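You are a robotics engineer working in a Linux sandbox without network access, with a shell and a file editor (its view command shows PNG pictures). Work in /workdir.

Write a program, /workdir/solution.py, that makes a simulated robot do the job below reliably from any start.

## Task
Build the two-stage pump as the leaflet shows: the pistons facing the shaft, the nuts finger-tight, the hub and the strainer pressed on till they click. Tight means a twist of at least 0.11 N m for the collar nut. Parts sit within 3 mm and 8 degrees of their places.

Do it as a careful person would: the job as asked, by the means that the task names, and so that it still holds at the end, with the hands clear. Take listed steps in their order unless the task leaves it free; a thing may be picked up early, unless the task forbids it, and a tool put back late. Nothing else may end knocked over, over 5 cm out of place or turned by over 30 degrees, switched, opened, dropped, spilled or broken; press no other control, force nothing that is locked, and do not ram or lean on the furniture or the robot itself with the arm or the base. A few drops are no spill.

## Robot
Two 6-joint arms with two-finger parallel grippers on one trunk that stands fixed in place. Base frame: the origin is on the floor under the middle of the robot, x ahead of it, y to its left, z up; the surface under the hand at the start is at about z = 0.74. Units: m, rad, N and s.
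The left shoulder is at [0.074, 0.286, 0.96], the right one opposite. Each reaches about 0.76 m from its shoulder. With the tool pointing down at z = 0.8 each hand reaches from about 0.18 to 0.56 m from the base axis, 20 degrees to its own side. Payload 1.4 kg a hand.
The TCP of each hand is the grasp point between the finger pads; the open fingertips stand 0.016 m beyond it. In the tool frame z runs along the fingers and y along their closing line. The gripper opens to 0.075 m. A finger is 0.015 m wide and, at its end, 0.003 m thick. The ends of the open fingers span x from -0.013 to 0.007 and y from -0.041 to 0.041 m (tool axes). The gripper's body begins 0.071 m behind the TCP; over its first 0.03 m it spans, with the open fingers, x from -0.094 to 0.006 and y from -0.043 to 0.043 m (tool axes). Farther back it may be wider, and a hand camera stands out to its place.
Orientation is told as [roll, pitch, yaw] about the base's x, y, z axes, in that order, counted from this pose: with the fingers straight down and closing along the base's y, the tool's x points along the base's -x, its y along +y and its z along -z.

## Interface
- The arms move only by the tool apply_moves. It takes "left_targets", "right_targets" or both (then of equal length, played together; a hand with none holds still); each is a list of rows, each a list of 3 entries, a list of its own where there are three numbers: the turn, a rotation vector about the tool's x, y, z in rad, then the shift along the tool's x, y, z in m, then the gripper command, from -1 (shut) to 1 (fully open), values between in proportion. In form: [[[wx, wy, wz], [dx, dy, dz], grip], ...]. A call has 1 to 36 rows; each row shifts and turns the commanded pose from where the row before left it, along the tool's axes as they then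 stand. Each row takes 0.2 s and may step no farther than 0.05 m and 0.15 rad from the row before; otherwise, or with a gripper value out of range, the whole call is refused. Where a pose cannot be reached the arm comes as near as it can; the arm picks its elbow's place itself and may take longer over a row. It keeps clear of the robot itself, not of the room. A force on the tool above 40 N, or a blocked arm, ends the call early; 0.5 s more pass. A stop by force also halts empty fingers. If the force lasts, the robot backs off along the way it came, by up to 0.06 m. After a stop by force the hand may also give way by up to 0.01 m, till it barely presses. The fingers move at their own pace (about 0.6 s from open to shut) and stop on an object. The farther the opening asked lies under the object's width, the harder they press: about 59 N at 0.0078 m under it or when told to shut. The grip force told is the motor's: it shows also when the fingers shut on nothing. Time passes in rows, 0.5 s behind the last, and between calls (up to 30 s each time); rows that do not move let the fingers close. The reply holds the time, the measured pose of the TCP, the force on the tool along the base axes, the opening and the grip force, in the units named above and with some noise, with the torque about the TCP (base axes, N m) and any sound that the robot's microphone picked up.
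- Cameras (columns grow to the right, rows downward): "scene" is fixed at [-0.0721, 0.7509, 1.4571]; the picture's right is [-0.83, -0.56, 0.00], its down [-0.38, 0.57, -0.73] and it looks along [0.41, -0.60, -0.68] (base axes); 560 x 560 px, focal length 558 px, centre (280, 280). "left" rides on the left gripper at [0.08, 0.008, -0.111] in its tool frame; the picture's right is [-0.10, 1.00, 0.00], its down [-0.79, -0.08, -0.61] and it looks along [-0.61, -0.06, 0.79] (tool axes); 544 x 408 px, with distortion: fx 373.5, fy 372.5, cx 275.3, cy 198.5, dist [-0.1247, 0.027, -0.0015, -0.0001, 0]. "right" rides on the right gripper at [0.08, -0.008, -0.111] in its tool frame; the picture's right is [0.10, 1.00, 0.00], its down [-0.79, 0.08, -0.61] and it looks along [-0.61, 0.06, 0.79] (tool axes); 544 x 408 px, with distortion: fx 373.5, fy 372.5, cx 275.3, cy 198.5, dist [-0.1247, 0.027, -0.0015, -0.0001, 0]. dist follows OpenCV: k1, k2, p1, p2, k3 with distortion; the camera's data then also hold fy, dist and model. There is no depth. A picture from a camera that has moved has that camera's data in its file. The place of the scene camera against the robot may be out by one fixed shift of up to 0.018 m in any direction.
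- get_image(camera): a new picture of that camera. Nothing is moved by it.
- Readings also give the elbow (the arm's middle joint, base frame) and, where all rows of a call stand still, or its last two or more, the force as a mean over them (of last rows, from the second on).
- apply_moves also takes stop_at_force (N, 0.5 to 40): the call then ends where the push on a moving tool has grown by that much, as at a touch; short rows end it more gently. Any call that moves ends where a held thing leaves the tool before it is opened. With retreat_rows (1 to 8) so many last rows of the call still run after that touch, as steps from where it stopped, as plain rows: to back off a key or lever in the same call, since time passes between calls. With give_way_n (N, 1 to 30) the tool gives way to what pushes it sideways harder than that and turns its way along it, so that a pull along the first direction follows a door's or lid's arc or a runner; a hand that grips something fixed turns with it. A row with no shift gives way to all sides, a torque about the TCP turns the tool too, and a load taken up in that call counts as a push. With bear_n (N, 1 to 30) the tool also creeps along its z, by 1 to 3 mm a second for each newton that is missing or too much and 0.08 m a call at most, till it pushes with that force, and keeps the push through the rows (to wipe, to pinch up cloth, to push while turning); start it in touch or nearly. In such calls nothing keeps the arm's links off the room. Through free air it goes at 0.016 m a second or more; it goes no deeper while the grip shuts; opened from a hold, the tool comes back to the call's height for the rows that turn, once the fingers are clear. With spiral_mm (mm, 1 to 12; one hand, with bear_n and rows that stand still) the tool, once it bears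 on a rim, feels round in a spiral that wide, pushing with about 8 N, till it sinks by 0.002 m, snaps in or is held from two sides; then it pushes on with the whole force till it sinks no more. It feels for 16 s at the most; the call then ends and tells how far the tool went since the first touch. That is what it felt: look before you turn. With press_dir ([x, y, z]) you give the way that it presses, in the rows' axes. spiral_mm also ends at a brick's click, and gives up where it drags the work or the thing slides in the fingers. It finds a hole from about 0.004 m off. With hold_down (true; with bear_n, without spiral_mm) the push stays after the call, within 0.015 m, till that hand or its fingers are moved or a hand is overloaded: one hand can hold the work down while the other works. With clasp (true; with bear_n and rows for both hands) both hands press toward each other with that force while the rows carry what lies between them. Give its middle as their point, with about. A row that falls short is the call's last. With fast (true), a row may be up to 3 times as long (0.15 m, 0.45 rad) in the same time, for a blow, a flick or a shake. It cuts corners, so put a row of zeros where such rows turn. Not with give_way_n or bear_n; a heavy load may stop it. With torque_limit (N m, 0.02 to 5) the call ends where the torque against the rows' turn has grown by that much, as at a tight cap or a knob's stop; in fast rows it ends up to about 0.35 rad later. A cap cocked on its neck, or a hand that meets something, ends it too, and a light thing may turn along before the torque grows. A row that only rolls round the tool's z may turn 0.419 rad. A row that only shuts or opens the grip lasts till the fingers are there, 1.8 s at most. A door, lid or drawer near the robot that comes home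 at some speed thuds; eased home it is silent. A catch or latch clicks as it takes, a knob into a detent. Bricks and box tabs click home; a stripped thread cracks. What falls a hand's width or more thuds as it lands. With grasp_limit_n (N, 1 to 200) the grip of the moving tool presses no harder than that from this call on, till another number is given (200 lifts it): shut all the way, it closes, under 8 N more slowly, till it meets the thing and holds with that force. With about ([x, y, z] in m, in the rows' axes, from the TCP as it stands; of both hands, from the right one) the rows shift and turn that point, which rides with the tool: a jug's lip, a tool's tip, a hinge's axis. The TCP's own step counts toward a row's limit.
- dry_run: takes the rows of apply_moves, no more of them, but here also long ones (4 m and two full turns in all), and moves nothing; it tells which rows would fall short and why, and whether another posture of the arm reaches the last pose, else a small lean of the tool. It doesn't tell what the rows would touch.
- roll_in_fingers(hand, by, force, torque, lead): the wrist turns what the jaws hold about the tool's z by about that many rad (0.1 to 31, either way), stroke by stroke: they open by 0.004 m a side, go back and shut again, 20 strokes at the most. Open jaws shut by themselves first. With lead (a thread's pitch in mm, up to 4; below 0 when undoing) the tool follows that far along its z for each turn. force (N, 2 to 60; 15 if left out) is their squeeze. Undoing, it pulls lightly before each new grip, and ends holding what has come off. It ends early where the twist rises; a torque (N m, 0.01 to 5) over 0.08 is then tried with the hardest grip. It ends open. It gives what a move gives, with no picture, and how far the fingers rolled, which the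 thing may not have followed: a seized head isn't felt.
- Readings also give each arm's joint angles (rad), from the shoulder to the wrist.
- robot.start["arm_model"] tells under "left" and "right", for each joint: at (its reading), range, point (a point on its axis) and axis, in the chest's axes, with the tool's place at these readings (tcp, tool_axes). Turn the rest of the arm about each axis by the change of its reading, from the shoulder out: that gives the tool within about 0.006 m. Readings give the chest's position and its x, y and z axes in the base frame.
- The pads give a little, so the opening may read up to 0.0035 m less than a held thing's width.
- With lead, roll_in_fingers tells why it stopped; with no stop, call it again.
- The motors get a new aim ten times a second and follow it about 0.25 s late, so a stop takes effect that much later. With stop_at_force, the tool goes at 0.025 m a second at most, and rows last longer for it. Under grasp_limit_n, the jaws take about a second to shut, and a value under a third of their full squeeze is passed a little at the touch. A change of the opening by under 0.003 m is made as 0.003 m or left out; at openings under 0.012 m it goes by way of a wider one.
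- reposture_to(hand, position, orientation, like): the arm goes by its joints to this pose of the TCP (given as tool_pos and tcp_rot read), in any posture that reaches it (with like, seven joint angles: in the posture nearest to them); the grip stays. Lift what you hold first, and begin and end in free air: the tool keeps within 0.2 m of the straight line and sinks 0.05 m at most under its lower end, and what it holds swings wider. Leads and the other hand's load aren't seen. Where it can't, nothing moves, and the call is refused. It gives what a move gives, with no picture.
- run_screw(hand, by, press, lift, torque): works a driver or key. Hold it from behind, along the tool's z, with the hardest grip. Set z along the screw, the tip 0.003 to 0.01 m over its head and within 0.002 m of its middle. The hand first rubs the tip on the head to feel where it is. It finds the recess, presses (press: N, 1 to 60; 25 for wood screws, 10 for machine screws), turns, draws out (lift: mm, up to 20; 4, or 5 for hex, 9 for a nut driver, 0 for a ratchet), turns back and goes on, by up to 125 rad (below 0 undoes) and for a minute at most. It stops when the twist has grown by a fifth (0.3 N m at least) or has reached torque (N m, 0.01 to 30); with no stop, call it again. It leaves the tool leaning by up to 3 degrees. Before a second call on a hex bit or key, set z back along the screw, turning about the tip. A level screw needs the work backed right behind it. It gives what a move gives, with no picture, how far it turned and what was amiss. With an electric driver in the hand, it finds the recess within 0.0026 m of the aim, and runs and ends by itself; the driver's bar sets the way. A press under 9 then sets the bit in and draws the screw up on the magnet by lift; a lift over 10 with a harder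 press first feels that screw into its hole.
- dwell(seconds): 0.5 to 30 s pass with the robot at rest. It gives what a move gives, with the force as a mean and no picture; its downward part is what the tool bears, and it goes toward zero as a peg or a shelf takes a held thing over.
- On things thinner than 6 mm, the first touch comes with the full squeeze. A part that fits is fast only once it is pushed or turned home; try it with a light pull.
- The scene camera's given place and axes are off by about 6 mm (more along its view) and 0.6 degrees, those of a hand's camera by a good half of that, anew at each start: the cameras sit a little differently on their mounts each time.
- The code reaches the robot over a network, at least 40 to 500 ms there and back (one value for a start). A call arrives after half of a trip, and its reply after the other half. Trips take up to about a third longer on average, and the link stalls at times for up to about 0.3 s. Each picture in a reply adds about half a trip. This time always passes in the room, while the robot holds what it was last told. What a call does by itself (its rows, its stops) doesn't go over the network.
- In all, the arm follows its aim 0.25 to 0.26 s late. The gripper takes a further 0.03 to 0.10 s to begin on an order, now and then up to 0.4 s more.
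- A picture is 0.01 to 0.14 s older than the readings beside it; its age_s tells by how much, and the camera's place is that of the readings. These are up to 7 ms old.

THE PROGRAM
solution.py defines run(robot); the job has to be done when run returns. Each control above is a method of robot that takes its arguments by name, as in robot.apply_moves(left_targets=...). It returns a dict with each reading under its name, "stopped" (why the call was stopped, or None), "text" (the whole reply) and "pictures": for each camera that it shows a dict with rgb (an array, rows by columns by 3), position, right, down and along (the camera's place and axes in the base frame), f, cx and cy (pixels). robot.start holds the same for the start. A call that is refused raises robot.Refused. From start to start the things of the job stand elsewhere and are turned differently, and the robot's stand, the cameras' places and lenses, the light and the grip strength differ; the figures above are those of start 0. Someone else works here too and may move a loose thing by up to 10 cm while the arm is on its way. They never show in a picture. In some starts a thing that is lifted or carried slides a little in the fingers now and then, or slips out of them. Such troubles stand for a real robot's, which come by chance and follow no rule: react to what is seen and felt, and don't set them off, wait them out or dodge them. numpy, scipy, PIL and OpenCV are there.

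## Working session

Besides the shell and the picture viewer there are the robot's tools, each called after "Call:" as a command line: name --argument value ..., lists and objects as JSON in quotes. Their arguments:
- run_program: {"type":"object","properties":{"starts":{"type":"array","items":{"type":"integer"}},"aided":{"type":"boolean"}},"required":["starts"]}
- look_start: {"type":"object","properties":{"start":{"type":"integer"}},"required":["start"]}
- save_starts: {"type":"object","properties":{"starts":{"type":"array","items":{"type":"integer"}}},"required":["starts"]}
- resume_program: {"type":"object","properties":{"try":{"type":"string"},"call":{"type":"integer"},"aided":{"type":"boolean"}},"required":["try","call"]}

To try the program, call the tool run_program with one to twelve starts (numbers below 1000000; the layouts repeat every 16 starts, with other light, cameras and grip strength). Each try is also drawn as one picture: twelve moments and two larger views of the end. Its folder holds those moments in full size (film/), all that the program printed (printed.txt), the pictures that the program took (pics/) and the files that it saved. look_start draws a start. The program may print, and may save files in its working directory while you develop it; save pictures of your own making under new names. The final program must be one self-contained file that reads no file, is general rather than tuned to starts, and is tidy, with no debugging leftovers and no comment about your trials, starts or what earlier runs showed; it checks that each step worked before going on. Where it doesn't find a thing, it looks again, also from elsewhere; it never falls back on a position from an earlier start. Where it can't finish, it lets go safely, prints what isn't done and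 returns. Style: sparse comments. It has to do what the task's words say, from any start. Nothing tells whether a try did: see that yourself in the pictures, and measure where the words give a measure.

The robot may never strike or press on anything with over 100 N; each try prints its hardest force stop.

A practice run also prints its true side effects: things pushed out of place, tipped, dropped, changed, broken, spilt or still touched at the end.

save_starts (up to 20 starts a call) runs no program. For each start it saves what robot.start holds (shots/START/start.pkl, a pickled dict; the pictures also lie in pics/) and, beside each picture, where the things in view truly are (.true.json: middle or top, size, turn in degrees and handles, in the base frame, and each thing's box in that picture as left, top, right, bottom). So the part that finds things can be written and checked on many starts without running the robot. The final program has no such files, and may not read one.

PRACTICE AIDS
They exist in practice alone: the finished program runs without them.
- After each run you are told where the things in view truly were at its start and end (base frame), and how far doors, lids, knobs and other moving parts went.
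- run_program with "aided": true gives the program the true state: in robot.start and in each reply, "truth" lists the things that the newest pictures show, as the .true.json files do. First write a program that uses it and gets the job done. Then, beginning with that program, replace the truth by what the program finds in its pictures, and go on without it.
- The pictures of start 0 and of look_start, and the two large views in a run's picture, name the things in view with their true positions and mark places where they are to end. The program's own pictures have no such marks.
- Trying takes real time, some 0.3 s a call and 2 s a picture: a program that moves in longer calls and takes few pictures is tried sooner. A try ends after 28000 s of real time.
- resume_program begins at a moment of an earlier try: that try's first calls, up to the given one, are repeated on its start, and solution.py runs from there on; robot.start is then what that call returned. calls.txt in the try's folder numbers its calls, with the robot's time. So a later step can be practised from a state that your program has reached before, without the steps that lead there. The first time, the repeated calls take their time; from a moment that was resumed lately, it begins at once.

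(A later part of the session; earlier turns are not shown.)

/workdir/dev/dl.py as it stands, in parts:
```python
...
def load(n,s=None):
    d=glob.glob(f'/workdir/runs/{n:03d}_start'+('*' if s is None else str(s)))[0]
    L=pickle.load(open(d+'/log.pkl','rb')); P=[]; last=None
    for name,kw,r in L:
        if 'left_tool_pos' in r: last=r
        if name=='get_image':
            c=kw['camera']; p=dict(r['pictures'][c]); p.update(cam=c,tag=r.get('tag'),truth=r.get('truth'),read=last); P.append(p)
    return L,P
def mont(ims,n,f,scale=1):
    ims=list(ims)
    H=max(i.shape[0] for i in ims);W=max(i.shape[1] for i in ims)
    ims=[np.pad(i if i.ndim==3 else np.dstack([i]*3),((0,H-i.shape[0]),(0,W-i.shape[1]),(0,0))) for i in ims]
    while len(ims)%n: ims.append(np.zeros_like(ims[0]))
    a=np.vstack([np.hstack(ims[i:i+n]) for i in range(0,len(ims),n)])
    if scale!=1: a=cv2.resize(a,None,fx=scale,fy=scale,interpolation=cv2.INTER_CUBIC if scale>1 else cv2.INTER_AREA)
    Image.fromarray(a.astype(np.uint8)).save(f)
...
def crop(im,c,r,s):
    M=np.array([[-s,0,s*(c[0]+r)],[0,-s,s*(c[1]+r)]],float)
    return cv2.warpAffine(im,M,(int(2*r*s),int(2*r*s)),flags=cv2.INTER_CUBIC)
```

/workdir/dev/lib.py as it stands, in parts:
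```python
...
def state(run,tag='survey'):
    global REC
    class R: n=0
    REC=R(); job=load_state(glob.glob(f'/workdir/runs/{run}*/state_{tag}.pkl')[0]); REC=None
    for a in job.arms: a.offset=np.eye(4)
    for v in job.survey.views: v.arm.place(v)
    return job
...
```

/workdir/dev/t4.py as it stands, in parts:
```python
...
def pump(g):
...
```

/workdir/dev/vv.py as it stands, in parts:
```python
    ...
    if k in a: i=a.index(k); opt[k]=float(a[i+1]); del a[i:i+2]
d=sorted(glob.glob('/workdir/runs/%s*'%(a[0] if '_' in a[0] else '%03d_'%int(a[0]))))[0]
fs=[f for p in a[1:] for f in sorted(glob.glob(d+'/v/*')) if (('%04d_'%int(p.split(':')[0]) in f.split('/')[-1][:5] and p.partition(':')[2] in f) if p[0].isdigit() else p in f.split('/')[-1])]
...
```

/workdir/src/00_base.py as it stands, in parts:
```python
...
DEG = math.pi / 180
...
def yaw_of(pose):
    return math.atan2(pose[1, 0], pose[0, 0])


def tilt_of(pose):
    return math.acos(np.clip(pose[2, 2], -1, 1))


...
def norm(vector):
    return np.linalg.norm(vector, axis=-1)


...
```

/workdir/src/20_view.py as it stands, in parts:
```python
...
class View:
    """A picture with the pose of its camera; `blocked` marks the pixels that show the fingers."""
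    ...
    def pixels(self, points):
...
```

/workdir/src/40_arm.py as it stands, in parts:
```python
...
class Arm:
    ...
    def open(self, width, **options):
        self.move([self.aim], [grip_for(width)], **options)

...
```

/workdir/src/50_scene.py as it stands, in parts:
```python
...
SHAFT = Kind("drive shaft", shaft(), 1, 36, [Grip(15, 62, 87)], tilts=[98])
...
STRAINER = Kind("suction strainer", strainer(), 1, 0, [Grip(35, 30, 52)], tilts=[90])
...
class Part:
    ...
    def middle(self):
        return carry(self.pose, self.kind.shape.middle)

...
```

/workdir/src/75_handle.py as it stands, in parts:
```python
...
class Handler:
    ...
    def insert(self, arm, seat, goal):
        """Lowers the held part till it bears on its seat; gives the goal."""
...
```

View /workdir/tmp/v.png

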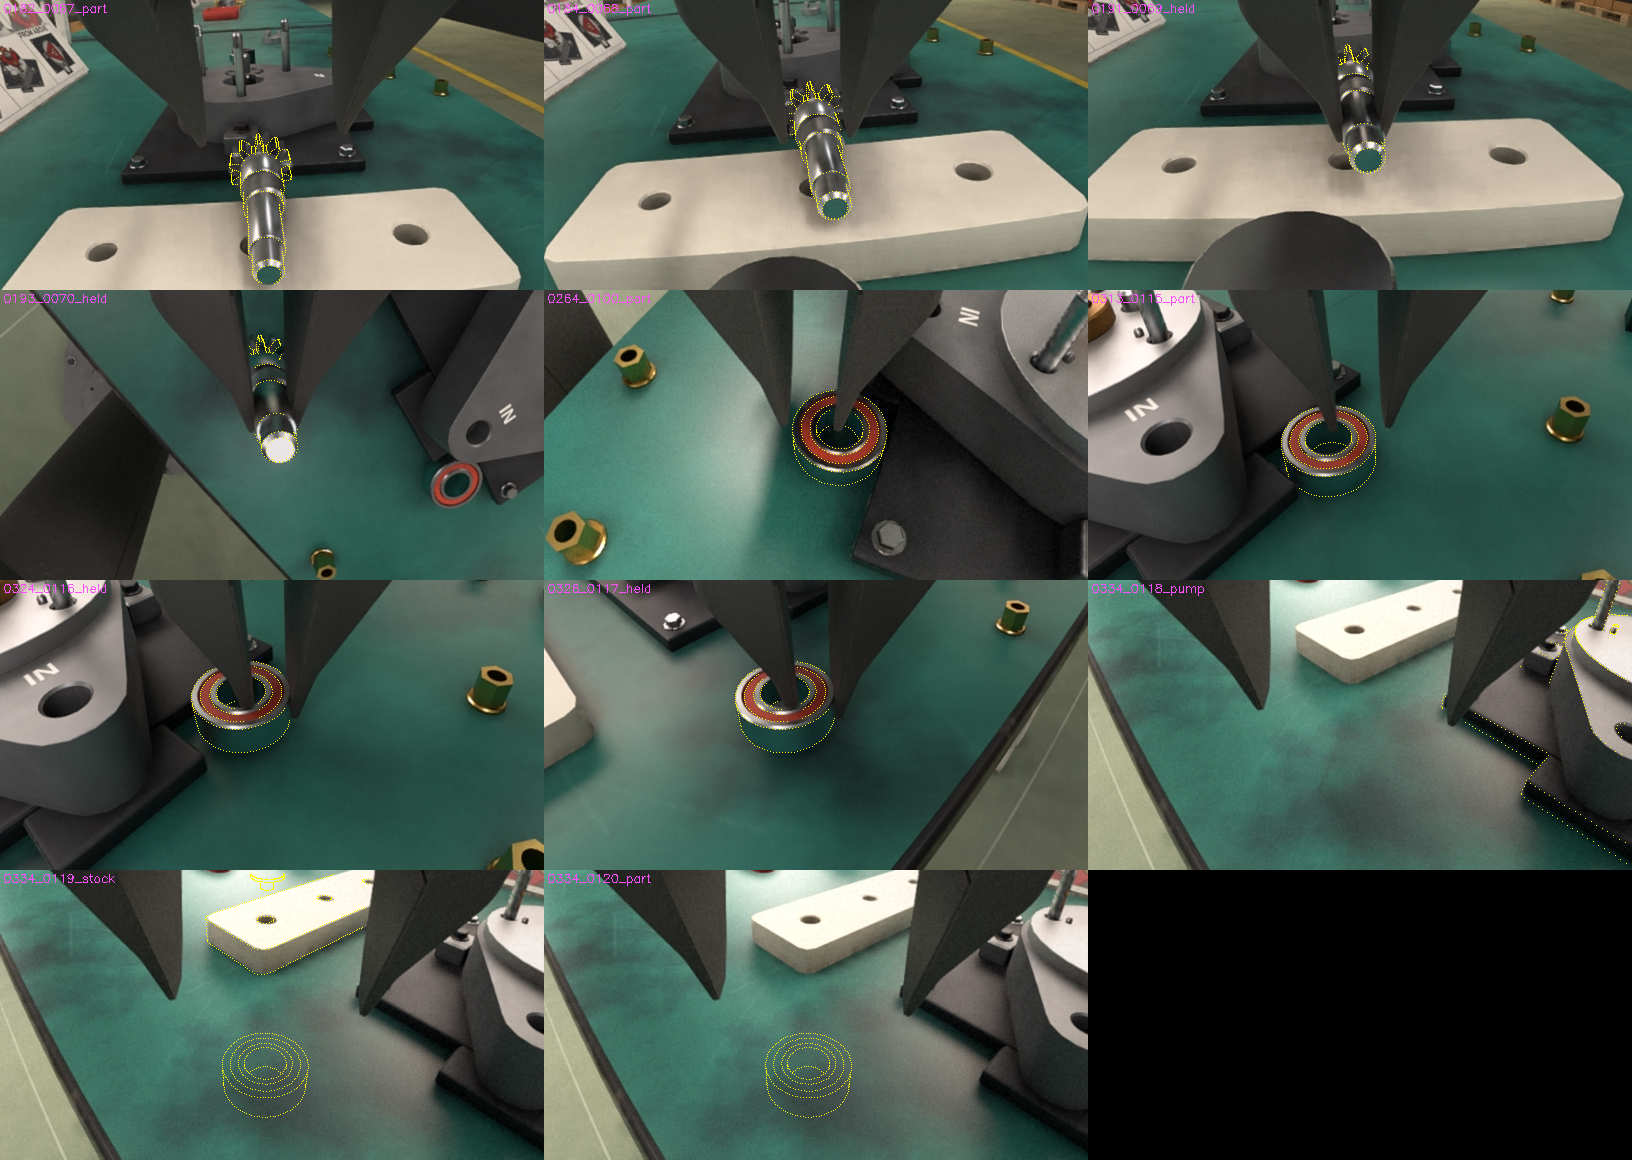

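```bash
cd /workdir && cat src/25_parts.py; grep -n "heard" runs/022_start12/mycalls.txt | sed 's/cpu.*sim//' | cut -c1-200; ls runs/022_start12/film | head -20
```

```text
# ---------------------------------------------------------------- the parts and the hand (mm)

WARM, GREY = 8, 9
STUDS = [90 * DEG, 210 * DEG, 330 * DEG]
STUD_RING = 47


def rod(radius, z0, z1, chamfer, colour=None, **options):
    return [Prism(circle(radius), z0, z1 - chamfer, **options),
            Prism(circle(radius - chamfer), z1 - chamfer - 0.1, z1, colour, rims=(0, 1), sides=0)]


def gear():
    flank = [(10.5, 2.3), (15, 1.7), (17.6, 0.8)]
    tooth = [(radius, -width) for radius, width in flank] + flank[::-1]
    teeth = np.vstack([spun(tooth, k * math.pi / 5) for k in range(10)])
    return [Prism(circle(5.9), 0, 11, rims=(0.5, 0)), Prism(teeth, 9.7, 23.4, GREY, rims=(0.5, 1), sides=0.4)]


def ridge(angle, radii, levels):
    """A radial jaw or leg; each level is its height and its half widths at the two radii."""
    points = [(radius, side * width, z) for z, *widths in levels for radius, width in zip(radii, widths)
              for side in (1, -1)]
    return Wedge(np.array(points) @ rot(Z * angle).T)


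def housing():
    pieces = [Prism(box(-85, 85, -100, 100), 0, 10, GREY, rims=(0.4, 1)),
              Prism(box(-112, -80, -29.5, 29.5), 0, 10, GREY, rims=(0.4, 1)),
              Prism(around(circle(62), circle(19.2, (-87.6, 0))), 9, 45.8, GREY, rims=(0, 1)),
              hole(circle(7.2, (-88, 0)), 20, 45.8, rims=(0, 1))]
    for centre in ((0, 0), (0, -30)):
        pieces += [hole(circle(18.3, centre), 31.7, 45.8, rims=(0.5, 1)), hole(circle(6.4, centre), 15, 31.7, rims=(0, 1))]
    pieces += [Prism(circle(3.5, polar(STUD_RING, angle)), 30, 95.2) for angle in STUDS]
    for side in (1, -1):
        pieces += [Prism(circle(6.5, (74.1 * side, y)), 9, 12.6, rims=(0, 0.5), sides=0) for y in (89.1, -89.1)]
        pieces.append(Prism(box(-12.3, 12.3, *sorted([50 * side, 84 * side])), 9, 26.5, rims=(0, 1)))
    return pieces


def shaft():
    return gear() + [Prism(circle(11.3), 20, 41.6), Prism(circle(9.6, (1.5, 0)), 35, 55.3),
                     Prism(circle(7.45), 50, 87.6, GREY)] + rod(6, 80, 100, 1.5, GREY)


def port_plate():
    pieces = [Prism(circle(58), 0, 7, GREY, rims=(0.5, 1)), Prism(circle(18.4), 7, 17.6, WARM),
              hole(circle(11.8), 0, 17.6, rims=(0.5, 1)), hole(circle(6.45, (0, -30)), 0, 7, rims=(0.5, 1))]
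    for angle in STUDS:
        pieces += [hole(circle(4.45, polar(STUD_RING, angle)), 0, 7, rims=(0.5, 1)),
                   Prism(circle(1.7, polar(37, angle)), 7, 12.5, rims=(0.3, 0.3), sides=0.3)]
    return pieces


def plate_holes():
    return [Prism(circle(6.45, (0, -30)), 5, 7, rims=(0, 1), sides=0)] + [
        Prism(circle(4.45, polar(STUD_RING, angle)), 5, 7, rims=(0, 1), sides=0) for angle in STUDS]


def bearing(outer, seal, race, bore, height, colour):
    return [Prism(circle(outer), 0, height, GREY, rims=(0.5, 1)),
            Prism(circle(seal), height - 1, height, colour, rims=(0, 1), sides=0),
            Prism(circle(race), height - 1, height, rims=(0, 1), sides=0), hole(circle(bore), 0, height, rims=(0.3, 1))]


def piston():
    across = rot(Y * math.pi / 2)
    return [Prism(box(-15, 12, -12, 12), 0, 25.7, GREY),
            Prism(circle(6), -24.7, -14.5, pose=frame((0, 0, 17), across), rims=(1, 0.3)),
            Prism(hexagon(12), 11.5, 14.4, pose=frame((0, 0, 14.4), across), rims=(0.6, 1)),
            hole(circle(4.4), 0, 25.7), hole(circle(2.4, (-10, 0)), 0, 25.7)]


def carrier():
    ends = [polar(STUD_RING, angle) for angle in STUDS]
    return [Prism(around(*[circle(12.6, end) for end in ends]), 0, 7.4, WARM, rims=(0.7, 1)),
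            Prism(circle(21.4), 7.4, 19, WARM, rims=(0.5, 1)), hole(circle(17.85), 7.5, 19, rims=(0.4, 1)),
            hole(circle(10.5), 0, 7.5, rims=(1, 0.5))] + [hole(circle(4.45, end), 0, 7.4) for end in ends]


def nut():
    return [Prism(circle(9), 0, 1.6, WARM), Prism(hexagon(13.2, turn=30 * DEG), 1.6, 16, WARM, rims=(0.3, 1), sides=0.6),
            hole(circle(4.1), 0, 16)]


def hub():
    jaws = [ridge(k * 120 * DEG, (11, 19.7), [(12.5, 3.5, 6), (22.5, 3.5, 6), (25, 1.9, 3.4)]) for k in range(3)]
    return [Prism(circle(20), 0, 13, GREY, rims=(0.6, 1)), hole(circle(6.2), 0, 13)] + jaws


def spider():
    levels = [(0, 1, 2.1), (1.8, 1.9, 3.3), (9.2, 1.9, 3.3), (11, 1, 2.1)]
    return [Prism(circle(10.3), 0, 10.3, WARM, rims=(0.5, 1))] + [
        ridge((30 + k * 60) * DEG, (9.3, 20), levels) for k in range(6)]


def strainer():
    return [Prism(circle(7), 0, 15, GREY), Prism(circle(18), 13.2, 16.1), Prism(circle(17.1), 16, 50, GREY),
            Prism(circle(18), 49.3, 52, GREY)]


def gear_board():
    corners = [circle(8, (x, y)) for x in (-97, 97) for y in (-27, 27)]
    return [Prism(around(*corners), 0, 20, GREY, rims=(0.5, 1))] + [hole(circle(6.3, (x, 0)), 0, 20, rims=(0, 1))
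                                                                    for x in (-70, 0, 70)]


def finger(side):
    """A finger, with y counted from its inner face."""
    def level(z, front, back, inner, outer, outer_back):
        return [(front, side * inner, z), (front, side * outer, z), (back, side * inner, z), (back, side * outer_back, z)]

    knee = level(-11.9, 6.1, -29, 0.8, 7.65, 3.8)
    return [Wedge(level(14.5, 6.2, -5.6, 0, 2.9, 2.9) + knee), Wedge(knee + level(-50, 7.4, -62.9, 4.05, 22, 7))]
565:333 apply_moves right rows 27 {}  6.1 | [0.3224, 0.0875, 0.8076] [-1.1, -0.2, -0.2] [0.0, 0.02, 0.01] op 0.075 |  ['heard: thud']
00_0s.png
01_45s.png
02_69s.png
03_127s.png
04_168s.png
05_242s.png
06_303s.png
07_426s.png
08_524s.png
09_719s.png
10_844s.png
11_981s.png
```

```bash
cd /workdir && cat src/55_detect.py src/20_view.py
```

```text
# ---------------------------------------------------------------- finding parts in a picture

EDGE_SAMPLES, TINT_SAMPLES, TILE = 56, 12, 24
SHIFTS = np.mgrid[-12:13:2, -12:13:2].reshape(2, -1).T


def spaced(weights, count):
    total = np.cumsum(weights)
    return np.searchsorted(total, (np.arange(count) + 0.5) * total[-1] / count)


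@functools.cache
def looks(kind, rest, elevation):
    """Poses of a resting part at many turns, with the edges and tints that a camera on the -x side sees of each."""
    shape, pose = kind.shape, kind.rests[rest]
    period = 2 * math.pi if rest else 0 if kind is PLATE else kind.period
    count = int(period * max(shape.radius, 0.02) / (0.0055 if period < math.pi else 0.008)) + 1
    rows = []
    for yaw in np.arange(count) * period / count:
        placed = flat(yaw=yaw) @ pose
        middle = carry(placed, shape.middle)
        eye = carry(inv(placed), middle + 0.27 * rot(Y * elevation * DEG) @ -X)
        edges = shape.outline(eye)
        length = norm(np.cross(shape.tangents[edges], unit(eye - shape.points[edges])))
        edges = edges[spaced(shape.weights[edges] ** 2 * length, EDGE_SAMPLES)]
        tints = shape.true_colours(eye, placed[2, :3])
        tints = tints if len(tints) else np.array([0])
        tints = tints[spaced(np.bincount(shape.patches[tints])[shape.patches[tints]] ** -0.7, TINT_SAMPLES)]
        points = carry(placed, np.vstack([shape.points[edges], shape.spots[tints]])) - middle
        rows.append((shifted(placed, -middle), middle[2], points, shape.tangents[edges] @ placed[:3, :3].T,
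                     shape.colours[tints]))
    return [np.array(column) for column in zip(*rows)]


def unexplained(view, known):
    """The picture's layers without the edges of the known solids."""
    layers = view.layers()
    marks = np.zeros((8, *layers.shape[1:]), np.uint8)
    for shape, pose in known:
        _, _, pixels, normals, _ = view.edges(shape, pose)
        marks[layer_of(normals), pixels[:, 1].round().astype(int), pixels[:, 0].round().astype(int)] = 1
    marks = np.array([cv2.dilate(mark, np.ones((7, 7))) for mark in marks]) > 0
    marks = marks | np.roll(marks, 1, 0) | np.roll(marks, -1, 0)
    layers[:8][marks] = np.minimum(layers[:8][marks], 0.15)
    layers[8:] -= 1
    return layers


def suspects(view, wanted, known, area):
    """Rough poses, with scores, at which the wanted (kind, rest) pairs match the picture."""
    view = view.shrunk(min(1.0, (view.pose[2, 3] - TABLE) / 0.26))
    layers, eye, border = unexplained(view, known), view.pose[:3, 3], 16
    busy = cv2.blur((layers[:8].max(0) > 0.6).astype(np.float32), (2 * TILE, 2 * TILE)) > 0.05
    layers = np.pad(layers.astype(np.float32), ((0, 0), (border, border), (border, border)))
    strides = np.array([1, layers.shape[2]])
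    weights = np.r_[np.full(EDGE_SAMPLES, 1 / EDGE_SAMPLES), np.full(TINT_SAMPLES, 0.3 / TINT_SAMPLES)].astype(np.float32)
    tiles = np.mgrid[TILE // 2:busy.shape[1]:TILE, TILE // 2:busy.shape[0]:TILE].reshape(2, -1).T
    tiles = tiles[busy[tiles[:, 1], tiles[:, 0]]]
    spots, found = view.on_level(tiles, TABLE + 0.012), []
    for tile, spot in zip(tiles, spots):
        ray = unit(spot - eye)
        if norm(spot - eye) > 0.43 or not area(spot):
            continue
        bearing = flat(yaw=math.atan2(ray[1], ray[0]))
        sets = [looks(kind, rest, 8 * round(math.asin(-ray[2]) / DEG / 8)) for kind, rest in wanted]
        poses, heights, points, tangents, tints = (np.concatenate(column) for column in zip(*sets))
        heights = heights + TABLE + 0.003
        points = carry(bearing, points) + (eye + ray * ((heights - eye[2]) / ray[2])[:, None])[:, None]
        pixels, normals, _ = view.normals(points[:, :EDGE_SAMPLES], carry(bearing, tangents))
        pixels = np.concatenate([pixels, view.pixels(points[:, EDGE_SAMPLES:])], 1)
        seen = view.shows(pixels, 0)
        cells = np.round(pixels + border).astype(int) @ strides + np.c_[layer_of(normals), tints] * layers[0].size
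        cells = np.where(seen, cells, 0)
        scores = np.einsum("ij,ijk->ik", weights * seen, layers.take(cells[..., None] + SHIFTS @ strides, mode="clip"))
        scores /= np.maximum(seen @ weights / weights.sum(), 0.7)[:, None]
        first = 0
        for (kind, rest), one in zip(wanted, sets):
            own = scores[first:first + len(one[0])]
            k, shift = np.unravel_index(own.argmax(), own.shape)
            if own[k, shift] > 0.38:
                middle = view.on_level(tile + SHIFTS[shift], heights[first + k])[0]
                found.append((own[k, shift], kind, rest, shifted(bearing @ poses[first + k], middle)))
            first += len(own)
    kept = []
    for suspect in sorted(found, key=lambda row: -row[0]):
        score, kind, _, pose = suspect
        near = [other for other in kept if norm(other[3][:3, 3] - pose[:3, 3]) < 0.012]
        if not any(other[1] is kind or other[0] > score + 0.15 for other in near):
            kept.append(suspect)
    return kept


def tint_match(view, kind, pose, others):
    """How well the part's coloured faces show their colours; the worst face counts most."""
    shape = kind.shape
    index = shape.true_colours(carry(inv(pose), view.pose[:3, 3]), pose[2, :3])
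    index = index[view.clear(carry(pose, shape.spots[index] + shape.spot_normals[index] * 1.5 * MM), others)]
    columns, rows = view.pixels(carry(pose, shape.spots[index])).T.round().astype(int)
    shown = view.tints[shape.colours[index] - WARM, rows % view.rgb.shape[0], columns % view.rgb.shape[1]]
    patches = shape.patches[index]
    return min([(shown[patches == patch].sum() + 3) / ((patches == patch).sum() + 3) for patch in set(patches)] + [1])


def refit(view, kind, pose, others, spread):
    """Fits a resting part whose place is known to about `spread` mm."""
    middle = carry(pose, kind.shape.middle)
    if tilt_of(pose) < 0.5:
        sigma = sizes((spread, spread, 2), (0, 0, 6 if kind.period and kind is not PLATE else 0))
    else:
        sigma = sizes((spread, spread, 3), 4)
    far = 2.6 * spread * MM * view.focal[0] / norm(middle - view.pose[:3, 3])
    return Fit([(view, kind.shape, pose, others)], frame(middle), sigma, [reach for reach in (12, 7, 4) if reach < far] + [3, 2])


def spin_scores(view, marks, poses, others):
    """How much of the marks is seen in the picture, for each of their poses."""
    scores = []
    for pose in poses:
        _, _, pixels, normals, weight = view.edges(marks, pose, others)
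        offsets, strength = view.crossings(pixels, normals, 2) if len(weight) else (np.zeros((0, 1)), 0)
        scores.append(weight @ ((strength * np.exp(-0.5 * offsets ** 2)).max(1) - 0.15))
    return np.array(scores)


def spin_plate(view, part, others):
    """Turns the port plate's model till its holes lie on those in the pictures."""
    yaws, level = np.arange(120) * 3 * DEG, part.pose @ flat(yaw=-yaw_of(part.pose))
    boss = [(PLATE_BOSS, part.pose)]
    part.spins = 0.7 * part.spins + spin_scores(view, PLATE_HOLES, [level @ flat(yaw=yaw) for yaw in yaws], others + boss)
    part.pose = level @ flat(yaw=yaws[part.spins.argmax()])
    part.pose = Fit([(view, PLATE_HOLES, part.pose, others + boss)], part.pose, sizes(0, (0, 0, 2)), (3, 2)).move @ part.pose


def sightings(view, scene, wanted):
    """The parts that a picture shows, the surest first."""
    known, found, eye = scene.fixed(), [], view.pose[:3, 3]
    for _, kind, _, rough in suspects(view, wanted, known, scene.in_reach):
        middle = carry(rough, X * -1.5 * MM if kind is PISTON else kind.shape.middle)
        for pose in [rough] + [turned(rough, Z * math.pi, middle)] * (kind is PISTON or kind is STRAINER and tilt_of(rough) > 1):
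            for placed in scene.footings(kind, pose, eye):
                fit = refit(view, kind, placed, known, 2)
                part = Part(kind, fit.move @ placed)
                part.lift, part.range = fit.state[2], norm(middle - eye)
                part.belief = (min(fit.quality, fit.weakest + 0.12) - 0.25) * math.sqrt(min(fit.count, 500)) / 5
                if part.belief > 0.25:
                    part.belief *= min(1, 1.4 * tint_match(view, kind, part.pose, known)) ** 2
                    found += [part] * bool(part.belief > 0.25)
    kept = []
    for part in sorted(found, key=lambda part: -part.belief):
        cloud = carry(part.pose, part.kind.cloud)
        outlines = [cv2.convexHull(view.pixels(carry(other.pose, other.kind.shape.hull)).astype(np.float32))
                    for other in kept if other.kind is not BOARD or part.kind is BOARD or part.middle[2] < TABLE + 0.02]
        samples = view.pixels(cloud[::max(1, len(cloud) // 40)]).tolist()
        if np.mean([any(cv2.pointPolygonTest(outline, sample, False) > 0 for outline in outlines) for sample in samples]) < 0.45:
            kept.append(part)
    return kept


def take_stock(view, scene, close=False):
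    """Updates the loose parts by a picture; a close one is trusted over what was known. Returns those it shows."""
    wanted = [(kind, rest) for kind in KINDS if len(scene.fitted(kind)) < kind.count for rest in range(len(kind.rests))]
    seen, shifts = [], []
    for new in sightings(view, scene, wanted):
        new.pose = shifted(new.pose, -Z * new.lift * new.upright)
        twins = [part for part in scene.guesses if part.kind is new.kind and part not in seen and not part.fitted
                 and norm(part.middle - new.middle) < 0.018 and part.pose[:3, 2] @ new.pose[:3, 2] > 0.9]
        part = twins[0] if twins else new
        if twins:
            shifts.append(new.middle - part.middle)
            if new.range < part.range or close and new.range < 0.3:
                spin = yaw_of(inv(new.pose) @ part.pose) * new.upright
                rest = wrap(spin, part.kind.period) if part.kind.period and part.kind is not PLATE else 0
                part.pose = new.pose @ flat(yaw=spin - rest)
                part.range = new.range
            part.belief, part.lift = min(part.belief + new.belief, 5), new.lift
        else:
            scene.guesses.append(new)
        if part.kind is PLATE:
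            new.spins = part.spins
            spin_plate(view, new, scene.fixed())
            part.spins, part.pose = new.spins, part.pose @ flat(yaw=yaw_of(inv(part.pose) @ new.pose))
        seen.append(part)
    for part in [part for part in scene.guesses if not part.fitted and part not in seen]:
        if close and shifts and norm(part.middle - view.tool[:3, 3]) < 0.16 and not scene.by_pump(part):
            part.pose = shifted(part.pose, np.median(shifts, 0) * [1, 1, 0])
        others = scene.solids([part] + [other for other in scene.parts if other not in seen and not other.fitted
                                        and norm(other.middle - part.middle) < 0.02])
        if norm(part.middle - view.pose[:3, 3]) < 0.36 and view.clear(carry(part.pose, part.kind.crown), others).mean() > 0.85:
            if refit(view, part.kind, part.pose, others, 3).quality < 0.35:
                part.belief = part.belief * 0.4 - 0.3
    scene.sort_out()
    return seen
# ---------------------------------------------------------------- pictures and model fitting

class View:
    """A picture with the pose of its camera; `blocked` marks the pixels that show the fingers."""

    def __init__(self, picture):
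        self.rgb = picture["rgb"][:290]
        axes = np.array([picture["right"], picture["down"], picture["along"]], float).T
        self.told = frame(picture["position"], Rotation.from_matrix(axes).as_matrix())
        self.pose = self.told
        self.focal = np.array([picture["f"], picture.get("fy", picture["f"])])
        self.centre = np.array([picture["cx"], picture["cy"]])
        self.dist = np.array(picture.get("dist", np.zeros(5)), float)
        self.blocked = np.zeros(self.rgb.shape[:2], bool)
        self._slopes = self._tints = None

    def shrunk(self, scale):
        small = copy.copy(self)
        small.rgb = cv2.resize(self.rgb, None, fx=scale, fy=scale, interpolation=cv2.INTER_AREA)
        small.blocked = cv2.resize(self.blocked.astype(np.uint8), small.rgb.shape[1::-1]) > 0
        small.focal, small.centre = self.focal * scale, (self.centre + 0.5) * scale - 0.5
        small._slopes = small._tints = None
        return small

    @property
    def slopes(self):
        if self._slopes is None:
            tone = cv2.GaussianBlur(np.sqrt(self.rgb.astype(np.float32) + 10) * 16, (0, 0), 0.6)
            self._slopes = [cv2.Scharr(tone, cv2.CV_32F, *order, scale=1 / 32) for order in ((1, 0), (0, 1))]
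        return self._slopes

    @property
    def tints(self):
        """How WARM and how GREY each pixel is; the green mat is neither."""
        if self._tints is None:
            red, green, blue = np.moveaxis(cv2.GaussianBlur(self.rgb.astype(np.float32), (0, 0), 0.7), 2, 0)
            total = red + green + blue + 40
            warm = np.clip(((red - blue) / total - 0.06) / 0.07, 0, 1)
            mat = np.clip(((green - red) / total - 0.02) / 0.05, 0, 1)
            self._tints = np.array([warm, 1 - np.maximum(warm, mat)])
        return self._tints

    def layers(self):
        """How much of an edge lies near each pixel, for eight directions of its normal; then WARM and GREY."""
        gx, gy = self.slopes
        xx, xy, yy = (cv2.transform(product, np.full((1, 3), 1 / 3)) for product in (gx * gx, gx * gy, gy * gy))
        edges = []
        for cos, sin in polar(1.0, np.arange(8) * math.pi / 8).tolist():
            across = xx * cos ** 2 + xy * (2 * cos * sin) + yy * sin ** 2
            edge = cv2.dilate((across / (xx + yy + 1e-6)) ** 3 * across / (across + 36), np.ones((3, 3)))
            edges.append(cv2.GaussianBlur(edge, (0, 0), 0.9))
        return np.concatenate([np.array(edges) - 0.5 * np.roll(edges, 4, 0), self.tints]) * ~self.blocked

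    def pixels(self, points):
        local = (points - self.pose[:3, 3]) @ self.pose[:3, :3]
        x, y = np.moveaxis(np.clip(local[..., :2] / np.maximum(local[..., 2:], 1e-3), -1.3, 1.3), -1, 0)
        k1, k2, p1, p2, k3 = self.dist
        r2 = x * x + y * y
        gain = 1 + r2 * (k1 + r2 * (k2 + r2 * k3))
        return np.stack([x * gain + 2 * p1 * x * y + p2 * (r2 + 2 * x * x),
                         y * gain + p1 * (r2 + 2 * y * y) + 2 * p2 * x * y], -1) * self.focal + self.centre

    def on_level(self, pixels, height):
        matrix = np.array([[self.focal[0], 0, self.centre[0]], [0, self.focal[1], self.centre[1]], [0, 0, 1]])
        plain = cv2.undistortPoints(np.array(pixels, float).reshape(-1, 1, 2), matrix, self.dist)[:, 0]
        rays = np.c_[plain, np.ones(len(plain))] @ self.pose[:3, :3].T
        return self.pose[:3, 3] + rays * ((height - self.pose[2, 3]) / np.minimum(rays[:, 2], -1e-3))[:, None]

    def normals(self, points, tangents):
        """The pixels of edge samples, their normals in the picture and their lengths in pixels to the metre."""
        pixels = self.pixels(points)
        along = (self.pixels(points + tangents * 1e-4) - pixels) * 1e4
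        return pixels, unit(along)[..., ::-1] * [1, -1], norm(along)

    def shows(self, pixels, margin=3):
        size = np.array(self.rgb.shape[1::-1])
        cell = np.clip(np.round(pixels), 0, size - 1).astype(int)
        return ((pixels > margin) & (pixels < size - 1 - margin)).all(-1) & ~self.blocked[cell[..., 1], cell[..., 0]]

    def clear(self, points, others):
        """Which of the points are in the picture and hidden by none of the (shape, pose) pairs."""
        seen = self.shows(self.pixels(points))
        for shape, pose in others:
            if seen.any():
                back = inv(pose)
                seen[seen] = ~shape.hides(carry(back, points[seen]), carry(back, self.pose[:3, 3]))
        return seen

    def edges(self, shape, pose, others=()):
        """Visible edge samples of a shape: their indices, places, pixels, normals in the picture and weights."""
        index = shape.outline(carry(inv(pose), self.pose[:3, 3]))
        index = index[self.clear(carry(pose, shape.points[index] + shape.away[index] * 1.3 * MM), others)]
        points = carry(pose, shape.points[index])
        pixels, normals, length = self.normals(points, shape.tangents[index] @ pose[:3, :3].T)
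        length = np.minimum(length * norm(points - self.pose[:3, 3]) / self.focal[0], 1)
        return index, points, pixels, normals, shape.weights[index] * length

    def crossings(self, pixels, normals, reach):
        """Offsets and strengths of the picture's edges that lie across each normal."""
        offsets = np.arange(-reach - 0.5, reach + 0.6, 0.5)
        grid = (pixels[:, None] + normals[:, None] * offsets[:, None]).astype(np.float32)
        gx, gy = (cv2.remap(slope, grid, None, cv2.INTER_LINEAR) for slope in self.slopes)
        across = ((gx * normals[:, :1, None] + gy * normals[:, 1:, None]) ** 2).mean(2)
        power = np.sqrt(across)
        left, middle, right = power[:, :-2], power[:, 1:-1], power[:, 2:]
        aligned = (across / ((gx ** 2 + gy ** 2).mean(2) + 1e-6))[:, 1:-1] ** 2
        strength = (middle > left) & (middle >= right) & self.shows(grid[:, 1:-1], 1)
        strength = strength * aligned * middle ** 2 / (middle ** 2 + 5.0 ** 2)
        return offsets[1:-1] + 0.25 * (left - right) / np.minimum(left - 2 * middle + right, -1e-6), strength


class Fit:
    """The pose at which some shapes lie on the edges of the pictures.

    Each sight is (view, shape, pose, others). All poses are moved alike: by `move`, a twist in the frame `about`
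    whose expected size is `sigma`.
    """

    def __init__(self, sights, about, sigma, reaches=(6, 3, 2), start=None):
        sigma = np.maximum(sigma, 1e-7)
        prior = np.diag(sigma ** -2.0)
        state = np.zeros(6) if start is None else np.array(start, float)
        self.quality, self.weakest, self.count, self.info = 0.0, 0.0, 0.0, np.zeros((6, 6))
        for reach in reaches:
            rows = [row for row in (self._rows(sight, about, state, reach) for sight in sights) if row]
            if not rows:
                break
            jacobian, offsets, strength, weight, normals = (np.concatenate(column) for column in zip(*rows))
            step = np.zeros(6)
            for blur in np.geomspace(reach * 0.55, max(0.6, reach * 0.2), 7):
                pull = strength * np.exp(-0.5 * ((offsets - (jacobian @ step)[:, None]) / blur) ** 2)
                total = pull.sum(1)
                aim = (pull * offsets).sum(1) / (total + 1e-9)
                trust = weight * total / (total + 0.25) / (1.5 + blur) ** 2
                self.info = jacobian.T @ (jacobian * trust[:, None])
                step = np.linalg.solve(self.info + prior, jacobian.T @ (trust * aim) - prior @ state)
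            state = state + step
            match = (strength * np.exp(-0.5 * (offsets - (jacobian @ step)[:, None]) ** 2 / 0.9 ** 2)).max(1)
            self.count = weight.sum()
            self.quality = (weight * match).sum() / (self.count + 5)
            shares = weight * (polar(1.0, np.arange(6) * math.pi / 6) @ normals.T) ** 4
            self.weakest = (shares @ match / (shares.sum(1) + 2)).min()
        self.state = state
        self.spread = np.sqrt(np.diag(np.linalg.inv(self.info + prior)))
        self.move = about @ twist(state) @ inv(about)

    @staticmethod
    def _rows(sight, about, state, reach):
        view, shape, pose, others = sight
        moved = about @ twist(state)
        move = moved @ inv(about)
        _, points, pixels, normals, weight = view.edges(shape, move @ pose, others)
        if len(points) == 0:
            return None
        axes = about[:3, :3].T
        nudges = [np.broadcast_to(axis, points.shape) for axis in axes]
        nudges += [np.cross(axis, points - moved[:3, 3]) for axis in axes]
        jacobian = np.stack([((view.pixels(points + 1e-5 * nudge) - pixels) * normals).sum(1) * 1e5
                             for nudge in nudges], 1)
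        return (jacobian, *view.crossings(pixels, normals, reach), weight, normals)


def layer_of(normals):
    return np.round(np.arctan2(normals[..., 1], normals[..., 0]) * 8 / math.pi).astype(int) % 8


def best_fit(sights, about, sigma, reaches, starts, enough=1.0):
    best = None
    for start in starts:
        fit = Fit(sights, about, sigma, reaches, start)
        if best is None or fit.quality > best.quality:
            best = fit
        if best.quality > enough:
            break
    return best


def scatter(sigma, count):
    return np.vstack([np.zeros(6), np.random.default_rng(0).normal(0, sigma, (count - 1, 6))])


def sizes(shift, turn):
    return np.r_[np.broadcast_to(shift, 3) * MM, np.broadcast_to(turn, 3) * DEG]
```

```bash
cd /workdir && cat dev/t20.py | head -40; cat dev/t19.py; python - <<'P'
import sys; sys.path.insert(0,'dev')
from dl import *
fs=sorted(glob.glob('runs/022_start12/film/*'))[6:10]
ims=[cv2.imread(f)[:,:,::-1].copy() for f in fs]; print(ims[0].shape)
mont(ims,4,'tmp/v.png')
P
```

```text
from fake import *
import json
P=pickle.load(open('/workdir/tmp/pumps.pkl','rb'))
def setup(n):
    r=Fake(n); arms=[Arm(r,s) for s in('left','right')]; sc=Scene(); sc.pump=flat(*P[n][:2,3],TABLE); O=sc.on_pump
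    T={(t['name'],tuple(t['centre'])):t for f in glob.glob(f'../shots/{n}/pics/*.true.json') for t in json.load(open(f))['things']}
    sc.guesses=truth_parts([t for t in T.values() if t['name']!='gear board'])+[Part(BOARD,O(0,190,0))]; sc.sort_out()
    sc.patch=ConvexHull(np.vstack([carry(sc.pump,HOUSING.hull)[:,:2]]+[p.middle[:2] for p in sc.parts])).equations
    return arms,sc
if __name__=='__main__':
  for n in range(16):
    arms,sc=setup(n); pl=Planner(arms,sc)
    for p in sc.loose():
        if p.kind is BOARD: continue
        o=sc.relief([p]); c=min(min(pl.picks(a,p,o)[1],default=np.inf) for a in arms)
        if c>3.5:
            g=grasps_of(p.kind,p.pose); poses=p.pose@g; s=''
            for a in arms:
                r0=a.chain.solve(poses)[1]>0
                if r0.any():
                    lift=max(o.rise(p.pose[None],p.kind.cloud,MARGIN)[0],p.kind.height-p.kind.tip)+HEADROOM
                    r1=np.isfinite(strain(a,poses,lift)); b=o.rise(poses,BODY_SKIN,6)<-.004; f=o.rise(poses,finger_cloud(p.kind.width+2*SLACK),1.5)<-.0008
                    s+=f' {a.side} d={norm(p.middle[:2]-a.chain.shoulder[:2]):.3f} reach {r0.sum()} lift{lift*1e3:.0f} {r1.sum()} body {(r0&b).sum()} fing {(r0&f).sum()} all {(r1&b&f).sum()}'
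            print(n,p.kind.name,p.middle.round(3),'rel',((p.middle-sc.pump[:3,3])*1e3).round(),'c %.1f'%c,s,flush=True)
from t20 import *
A=lambda step,end=360:np.arange(0,end,step)*DEG
def desc(p,seat):
    g=p.part.pose@p.grasp.pose
    return '%s%.1f%s%d%s'%('' if p.part.kind is seat.kind else '('+p.part.kind.name+')',p.cost,p.arm.side[0],round(math.asin(-g[2,0])/DEG),'/%d'%round(math.asin(g[2,1])/DEG) if abs(g[2,1])>.05 else '')+('w%d'%(p.grasp.width*1e3) if p.grasp.width!=p.part.kind.grips[0].width else '')+('' if p.final else '>' if tilt_of(p.goal)<.5 else '~>')
for n in map(int,sys.argv[1:]):
    arms,sc=setup(n); O=sc.on_pump
    pl=Planner(arms,sc); t=time.time()
    seats=[Seat(IDLER,[O(0,-30,21,a) for a in A(30)],15),Seat(SHAFT,[O(0,0,21,a) for a in A(36)],15),Seat(PLATE,[O(0,0,45.8)],49),Seat(ECCENTRIC,[O(1.5,0,63.6,a) for a in A(30)],13)]
    seats+=[Seat(PISTON,[O(*polar(47,a),52.8,a)],42) for a in STUDS[::-1]]+[Seat(CARRIER,[O(0,0,78.7,a) for a in A(120)],17)]+[Seat(NUT,[O(*polar(47,s),86,a) for a in A(20)],9) for s in STUDS]
    seats+=[Seat(BEARING,[O(0,0,86.3,a) for a in A(30)],22,9),Seat(SPACER,[O(0,0,97.2,a) for a in A(30)],11),Seat(HUB,[O(0,0,107,a) for a in A(30)],14),Seat(STRAINER,[O(-88,0,32.6,a) for a in A(30)],13),Seat(SPIDER,[O(0,0,120,a) for a in A(60)],12,9)]
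    out=[]
    built=[np.c_[slab(-.062,.062,-.062,.062,0)[:,:2]@sc.pump[:2,:2].T+sc.pump[:2,3],np.full(124*124,TABLE+.105)]]
    for q in sc.loose():
        if q.kind is BOARD: continue
        now=sc.relief([q]); later=Relief(built,now)
        if pl.effort(q,later,False)>3:
            a,b=pl.effort(q,now),pl.effort(q,later)
            if b>a+1 and b>4:
                seat=[s for s in seats if s.kind is q.kind][0]
                try: p=pl.choose(seat,[q],False); out.append('EARLY '+q.kind.name+' '+desc(p,seat)); p.part.pose=p.goal; sc.sort_out()
                except Trouble: out.append('EARLY NONE '+q.kind.name)
    for seat in seats:
        s=seat.kind.name.split()[-1][:3]+' '
        for _ in range(4):
            try: p=pl.choose(seat,sc.loose(seat.kind))
            except Trouble as e: s+='NONE' if sc.loose(seat.kind) else '-'; q=(sc.loose(seat.kind)+[Part(seat.kind,0)])[0]; q.pose=seat.goals[0]; q.fitted=True; sc.guesses+=[q]*(q not in sc.guesses); sc.sort_out(); break
            s+=desc(p,seat)
            p.part.pose=p.goal; p.part.fitted=p.final; sc.sort_out()
            if p.final: break
        if '>' in s or 'NONE' in s or p.cost>3: out.append(s)
    print(n,'%.0fs'%(time.time()-t),', '.join(out),flush=True)
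(400, 640, 3)
```

View /workdir/tmp/v.png

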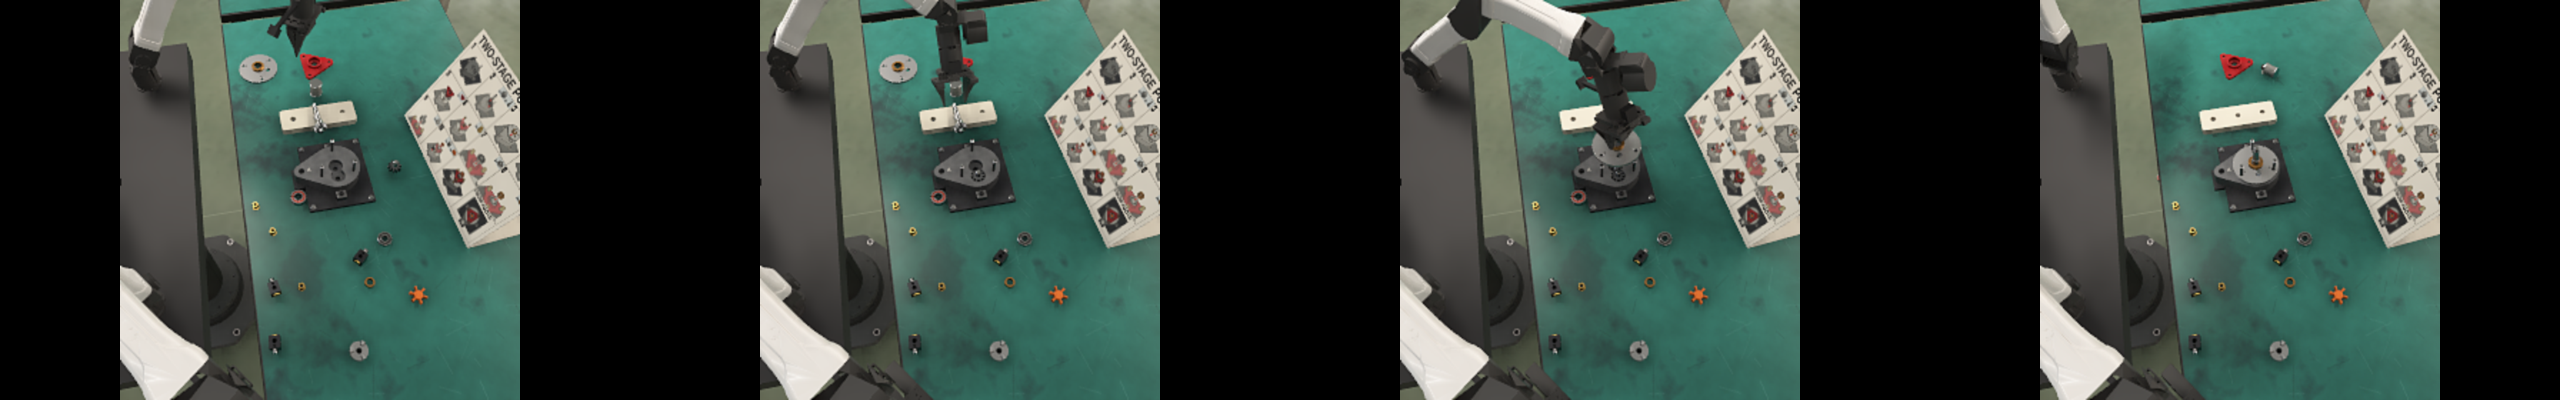

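```bash
cd /workdir/dev && cat > t26.py <<'P'
from lib import *
for tag in sys.argv[2:]:
    j=state(sys.argv[1],tag)
    print(tag,'pump',j.scene.pump[:3,3])
    for p in sorted(j.scene.guesses,key=lambda p:p.kind.name):
        if p.kind in (STRAINER,SHAFT) or p not in j.scene.parts: print('  ',p.kind.name,p.middle.round(3),'b %.1f'%p.belief,'tilt %.0f yaw %.0f'%(tilt_of(p.pose)/DEG,yaw_of(p.pose)/DEG),'IN' if p in j.scene.parts else '')
P
python t26.py 022_start12 survey 1 2 3; python t26.py 022_start11 survey; cd ..; python dev/vv.py 022_start12 203:stock 234:stock 147:stock 300:stock -n 2
```

```text
survey pump [ 0.51 -0.01  0.74]
   bearing carrier [0.54 0.38 0.75] b 5.0 tilt 0 yaw 151 
   bronze spacer [ 0.4  -0.06  0.74] b 0.3 tilt 0 yaw 114 
   drive shaft [0.5  0.15 0.77] b 0.9 tilt 93 yaw -114 IN
   gear board [0.23 0.5  0.75] b 0.4 tilt 0 yaw 88 
   piston element [0.52 0.2  0.77] b 0.3 tilt 0 yaw 178 
   suction strainer [0.52 0.27 0.77] b 4.5 tilt 0 yaw -63 IN
   suction strainer [ 0.25 -0.1   0.76] b 0.3 tilt 89 yaw 88 
1 pump [ 0.51 -0.01  0.74]
   bearing carrier [0.54 0.38 0.75] b 5.0 tilt 0 yaw 151 
   bronze spacer [ 0.4  -0.06  0.74] b 0.3 tilt 0 yaw 114 
   drive shaft [0.5  0.15 0.77] b 0.9 tilt 93 yaw -114 IN
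   gear board [0.23 0.5  0.75] b 0.4 tilt 0 yaw 88 
   piston element [0.52 0.2  0.77] b 0.3 tilt 0 yaw 178 
   suction strainer [0.52 0.27 0.77] b 4.5 tilt 0 yaw -63 IN
   suction strainer [ 0.25 -0.1   0.76] b 0.3 tilt 89 yaw 88 
   suction strainer [ 0.4  -0.07  0.77] b 0.3 tilt 0 yaw 57 
2 pump [ 0.51 -0.01  0.74]
   bearing carrier [0.54 0.38 0.75] b 5.0 tilt 0 yaw 151 
   bronze spacer [ 0.4  -0.06  0.74] b 0.3 tilt 0 yaw 114 
   drive shaft [ 0.51 -0.01  0.81] b 5.0 tilt 1 yaw -50 IN
   gear board [0.23 0.5  0.75] b 0.4 tilt 0 yaw 88 
   suction strainer [0.52 0.26 0.77] b 5.0 tilt 0 yaw -63 IN
   suction strainer [ 0.25 -0.1   0.76] b 0.3 tilt 89 yaw 88 
   suction strainer [ 0.4  -0.07  0.77] b 0.3 tilt 0 yaw 57 
3 pump [ 0.51 -0.01  0.74]
   bearing carrier [0.54 0.38 0.75] b 5.0 tilt 0 yaw 151 
   bronze spacer [ 0.4  -0.06  0.74] b 0.3 tilt 0 yaw 114 
   drive shaft [ 0.51 -0.01  0.81] b 5.0 tilt 1 yaw -50 IN
   gear board [0.23 0.5  0.75] b 0.4 tilt 0 yaw 88 
   suction strainer [0.52 0.26 0.77] b 5.0 tilt 0 yaw -63 IN
   suction strainer [ 0.25 -0.1   0.76] b 0.3 tilt 89 yaw 88 
   suction strainer [ 0.4  -0.07  0.77] b 0.3 tilt 0 yaw 57 
survey pump [0.4  0.   0.74]
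   bearing carrier [0.42 0.41 0.75] b 1.8 tilt 0 yaw -154 
   bearing carrier [0.4  0.42 0.75] b 5.0 tilt 0 yaw 86 
   drive shaft [ 0.45 -0.18  0.75] b 0.4 tilt 99 yaw 45 IN
   gear board [ 0.66 -0.03  0.75] b 0.4 tilt 0 yaw 96 
   piston element [ 0.69 -0.1   0.75] b 0.8 tilt 0 yaw 12 
   suction strainer [0.21 0.08 0.77] b 5.0 tilt 0 yaw 134 IN
   suction strainer [ 0.72 -0.04  0.76] b 0.3 tilt 90 yaw -152 
   suction strainer [ 0.69 -0.11  0.76] b 0.4 tilt 88 yaw 102 
4
```

View /workdir/tmp/v.png

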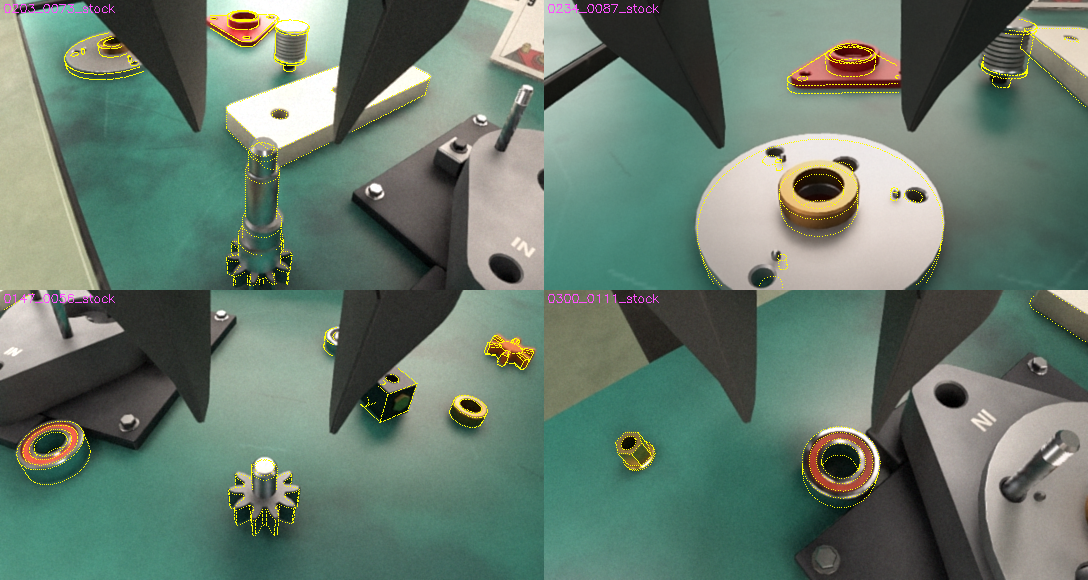

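```bash
cd /workdir/dev && cat t18.py; cat > t27.py <<'P'
from lib import *
d=glob.glob('/workdir/runs/%s*'%sys.argv[1])[0]; spot=np.array(eval(sys.argv[2])); ims=[]
for f in sorted(glob.glob(d+'/v/*stock*')):
    v=pickle.load(open(f,'rb')); V=View.__new__(View); V.pose=v['pose']; V.__dict__.update(v['cam']); u=V.pixels(spot)
    if 0<u[0]<544 and 0<u[1]<290 and norm(spot-v['pose'][:3,3])<.4:
        im=crop(v['rgb'],u,90,1.7); cv2.putText(im,f.split('/')[-1][:9]+' %.2f'%norm(spot-v['pose'][:3,3]),(3,12),0,.4,(255,80,255),1); ims.append(im)
mont(ims[:15],5,'/workdir/tmp/v.png'); print(len(ims))
P
python t27.py 022_start11 "(.45,-.18,.753)"
```

```text
from lib import *
for run in sys.argv[1:]:
  j=state(run); V=j.survey.views; P=j.scene.pump; sc=Scene(); sc.pump=P; sc.sort_out(); t=time.time()
  for i,v in enumerate(V):
    if i<22 and i%3: continue
    v.rgb=v.rgb[:290]; v._tints=None; v.arm.place(v)
    f=Fit([(v,HOUSING,sc.pump,())],frame(v.tool[:3,3]),sizes(4,.7),(10,5,3,2))
    if f.quality>.45 and f.count>60: v.pose=inv(f.move)@v.pose
    take_stock(v,sc); v._slopes=None
    if not sc.missing() and t>0: print('complete after',i,time.time()-t); t=-t
  print(run,time.time()-abs(t)); score_scene(sc,j.truth)
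9
```

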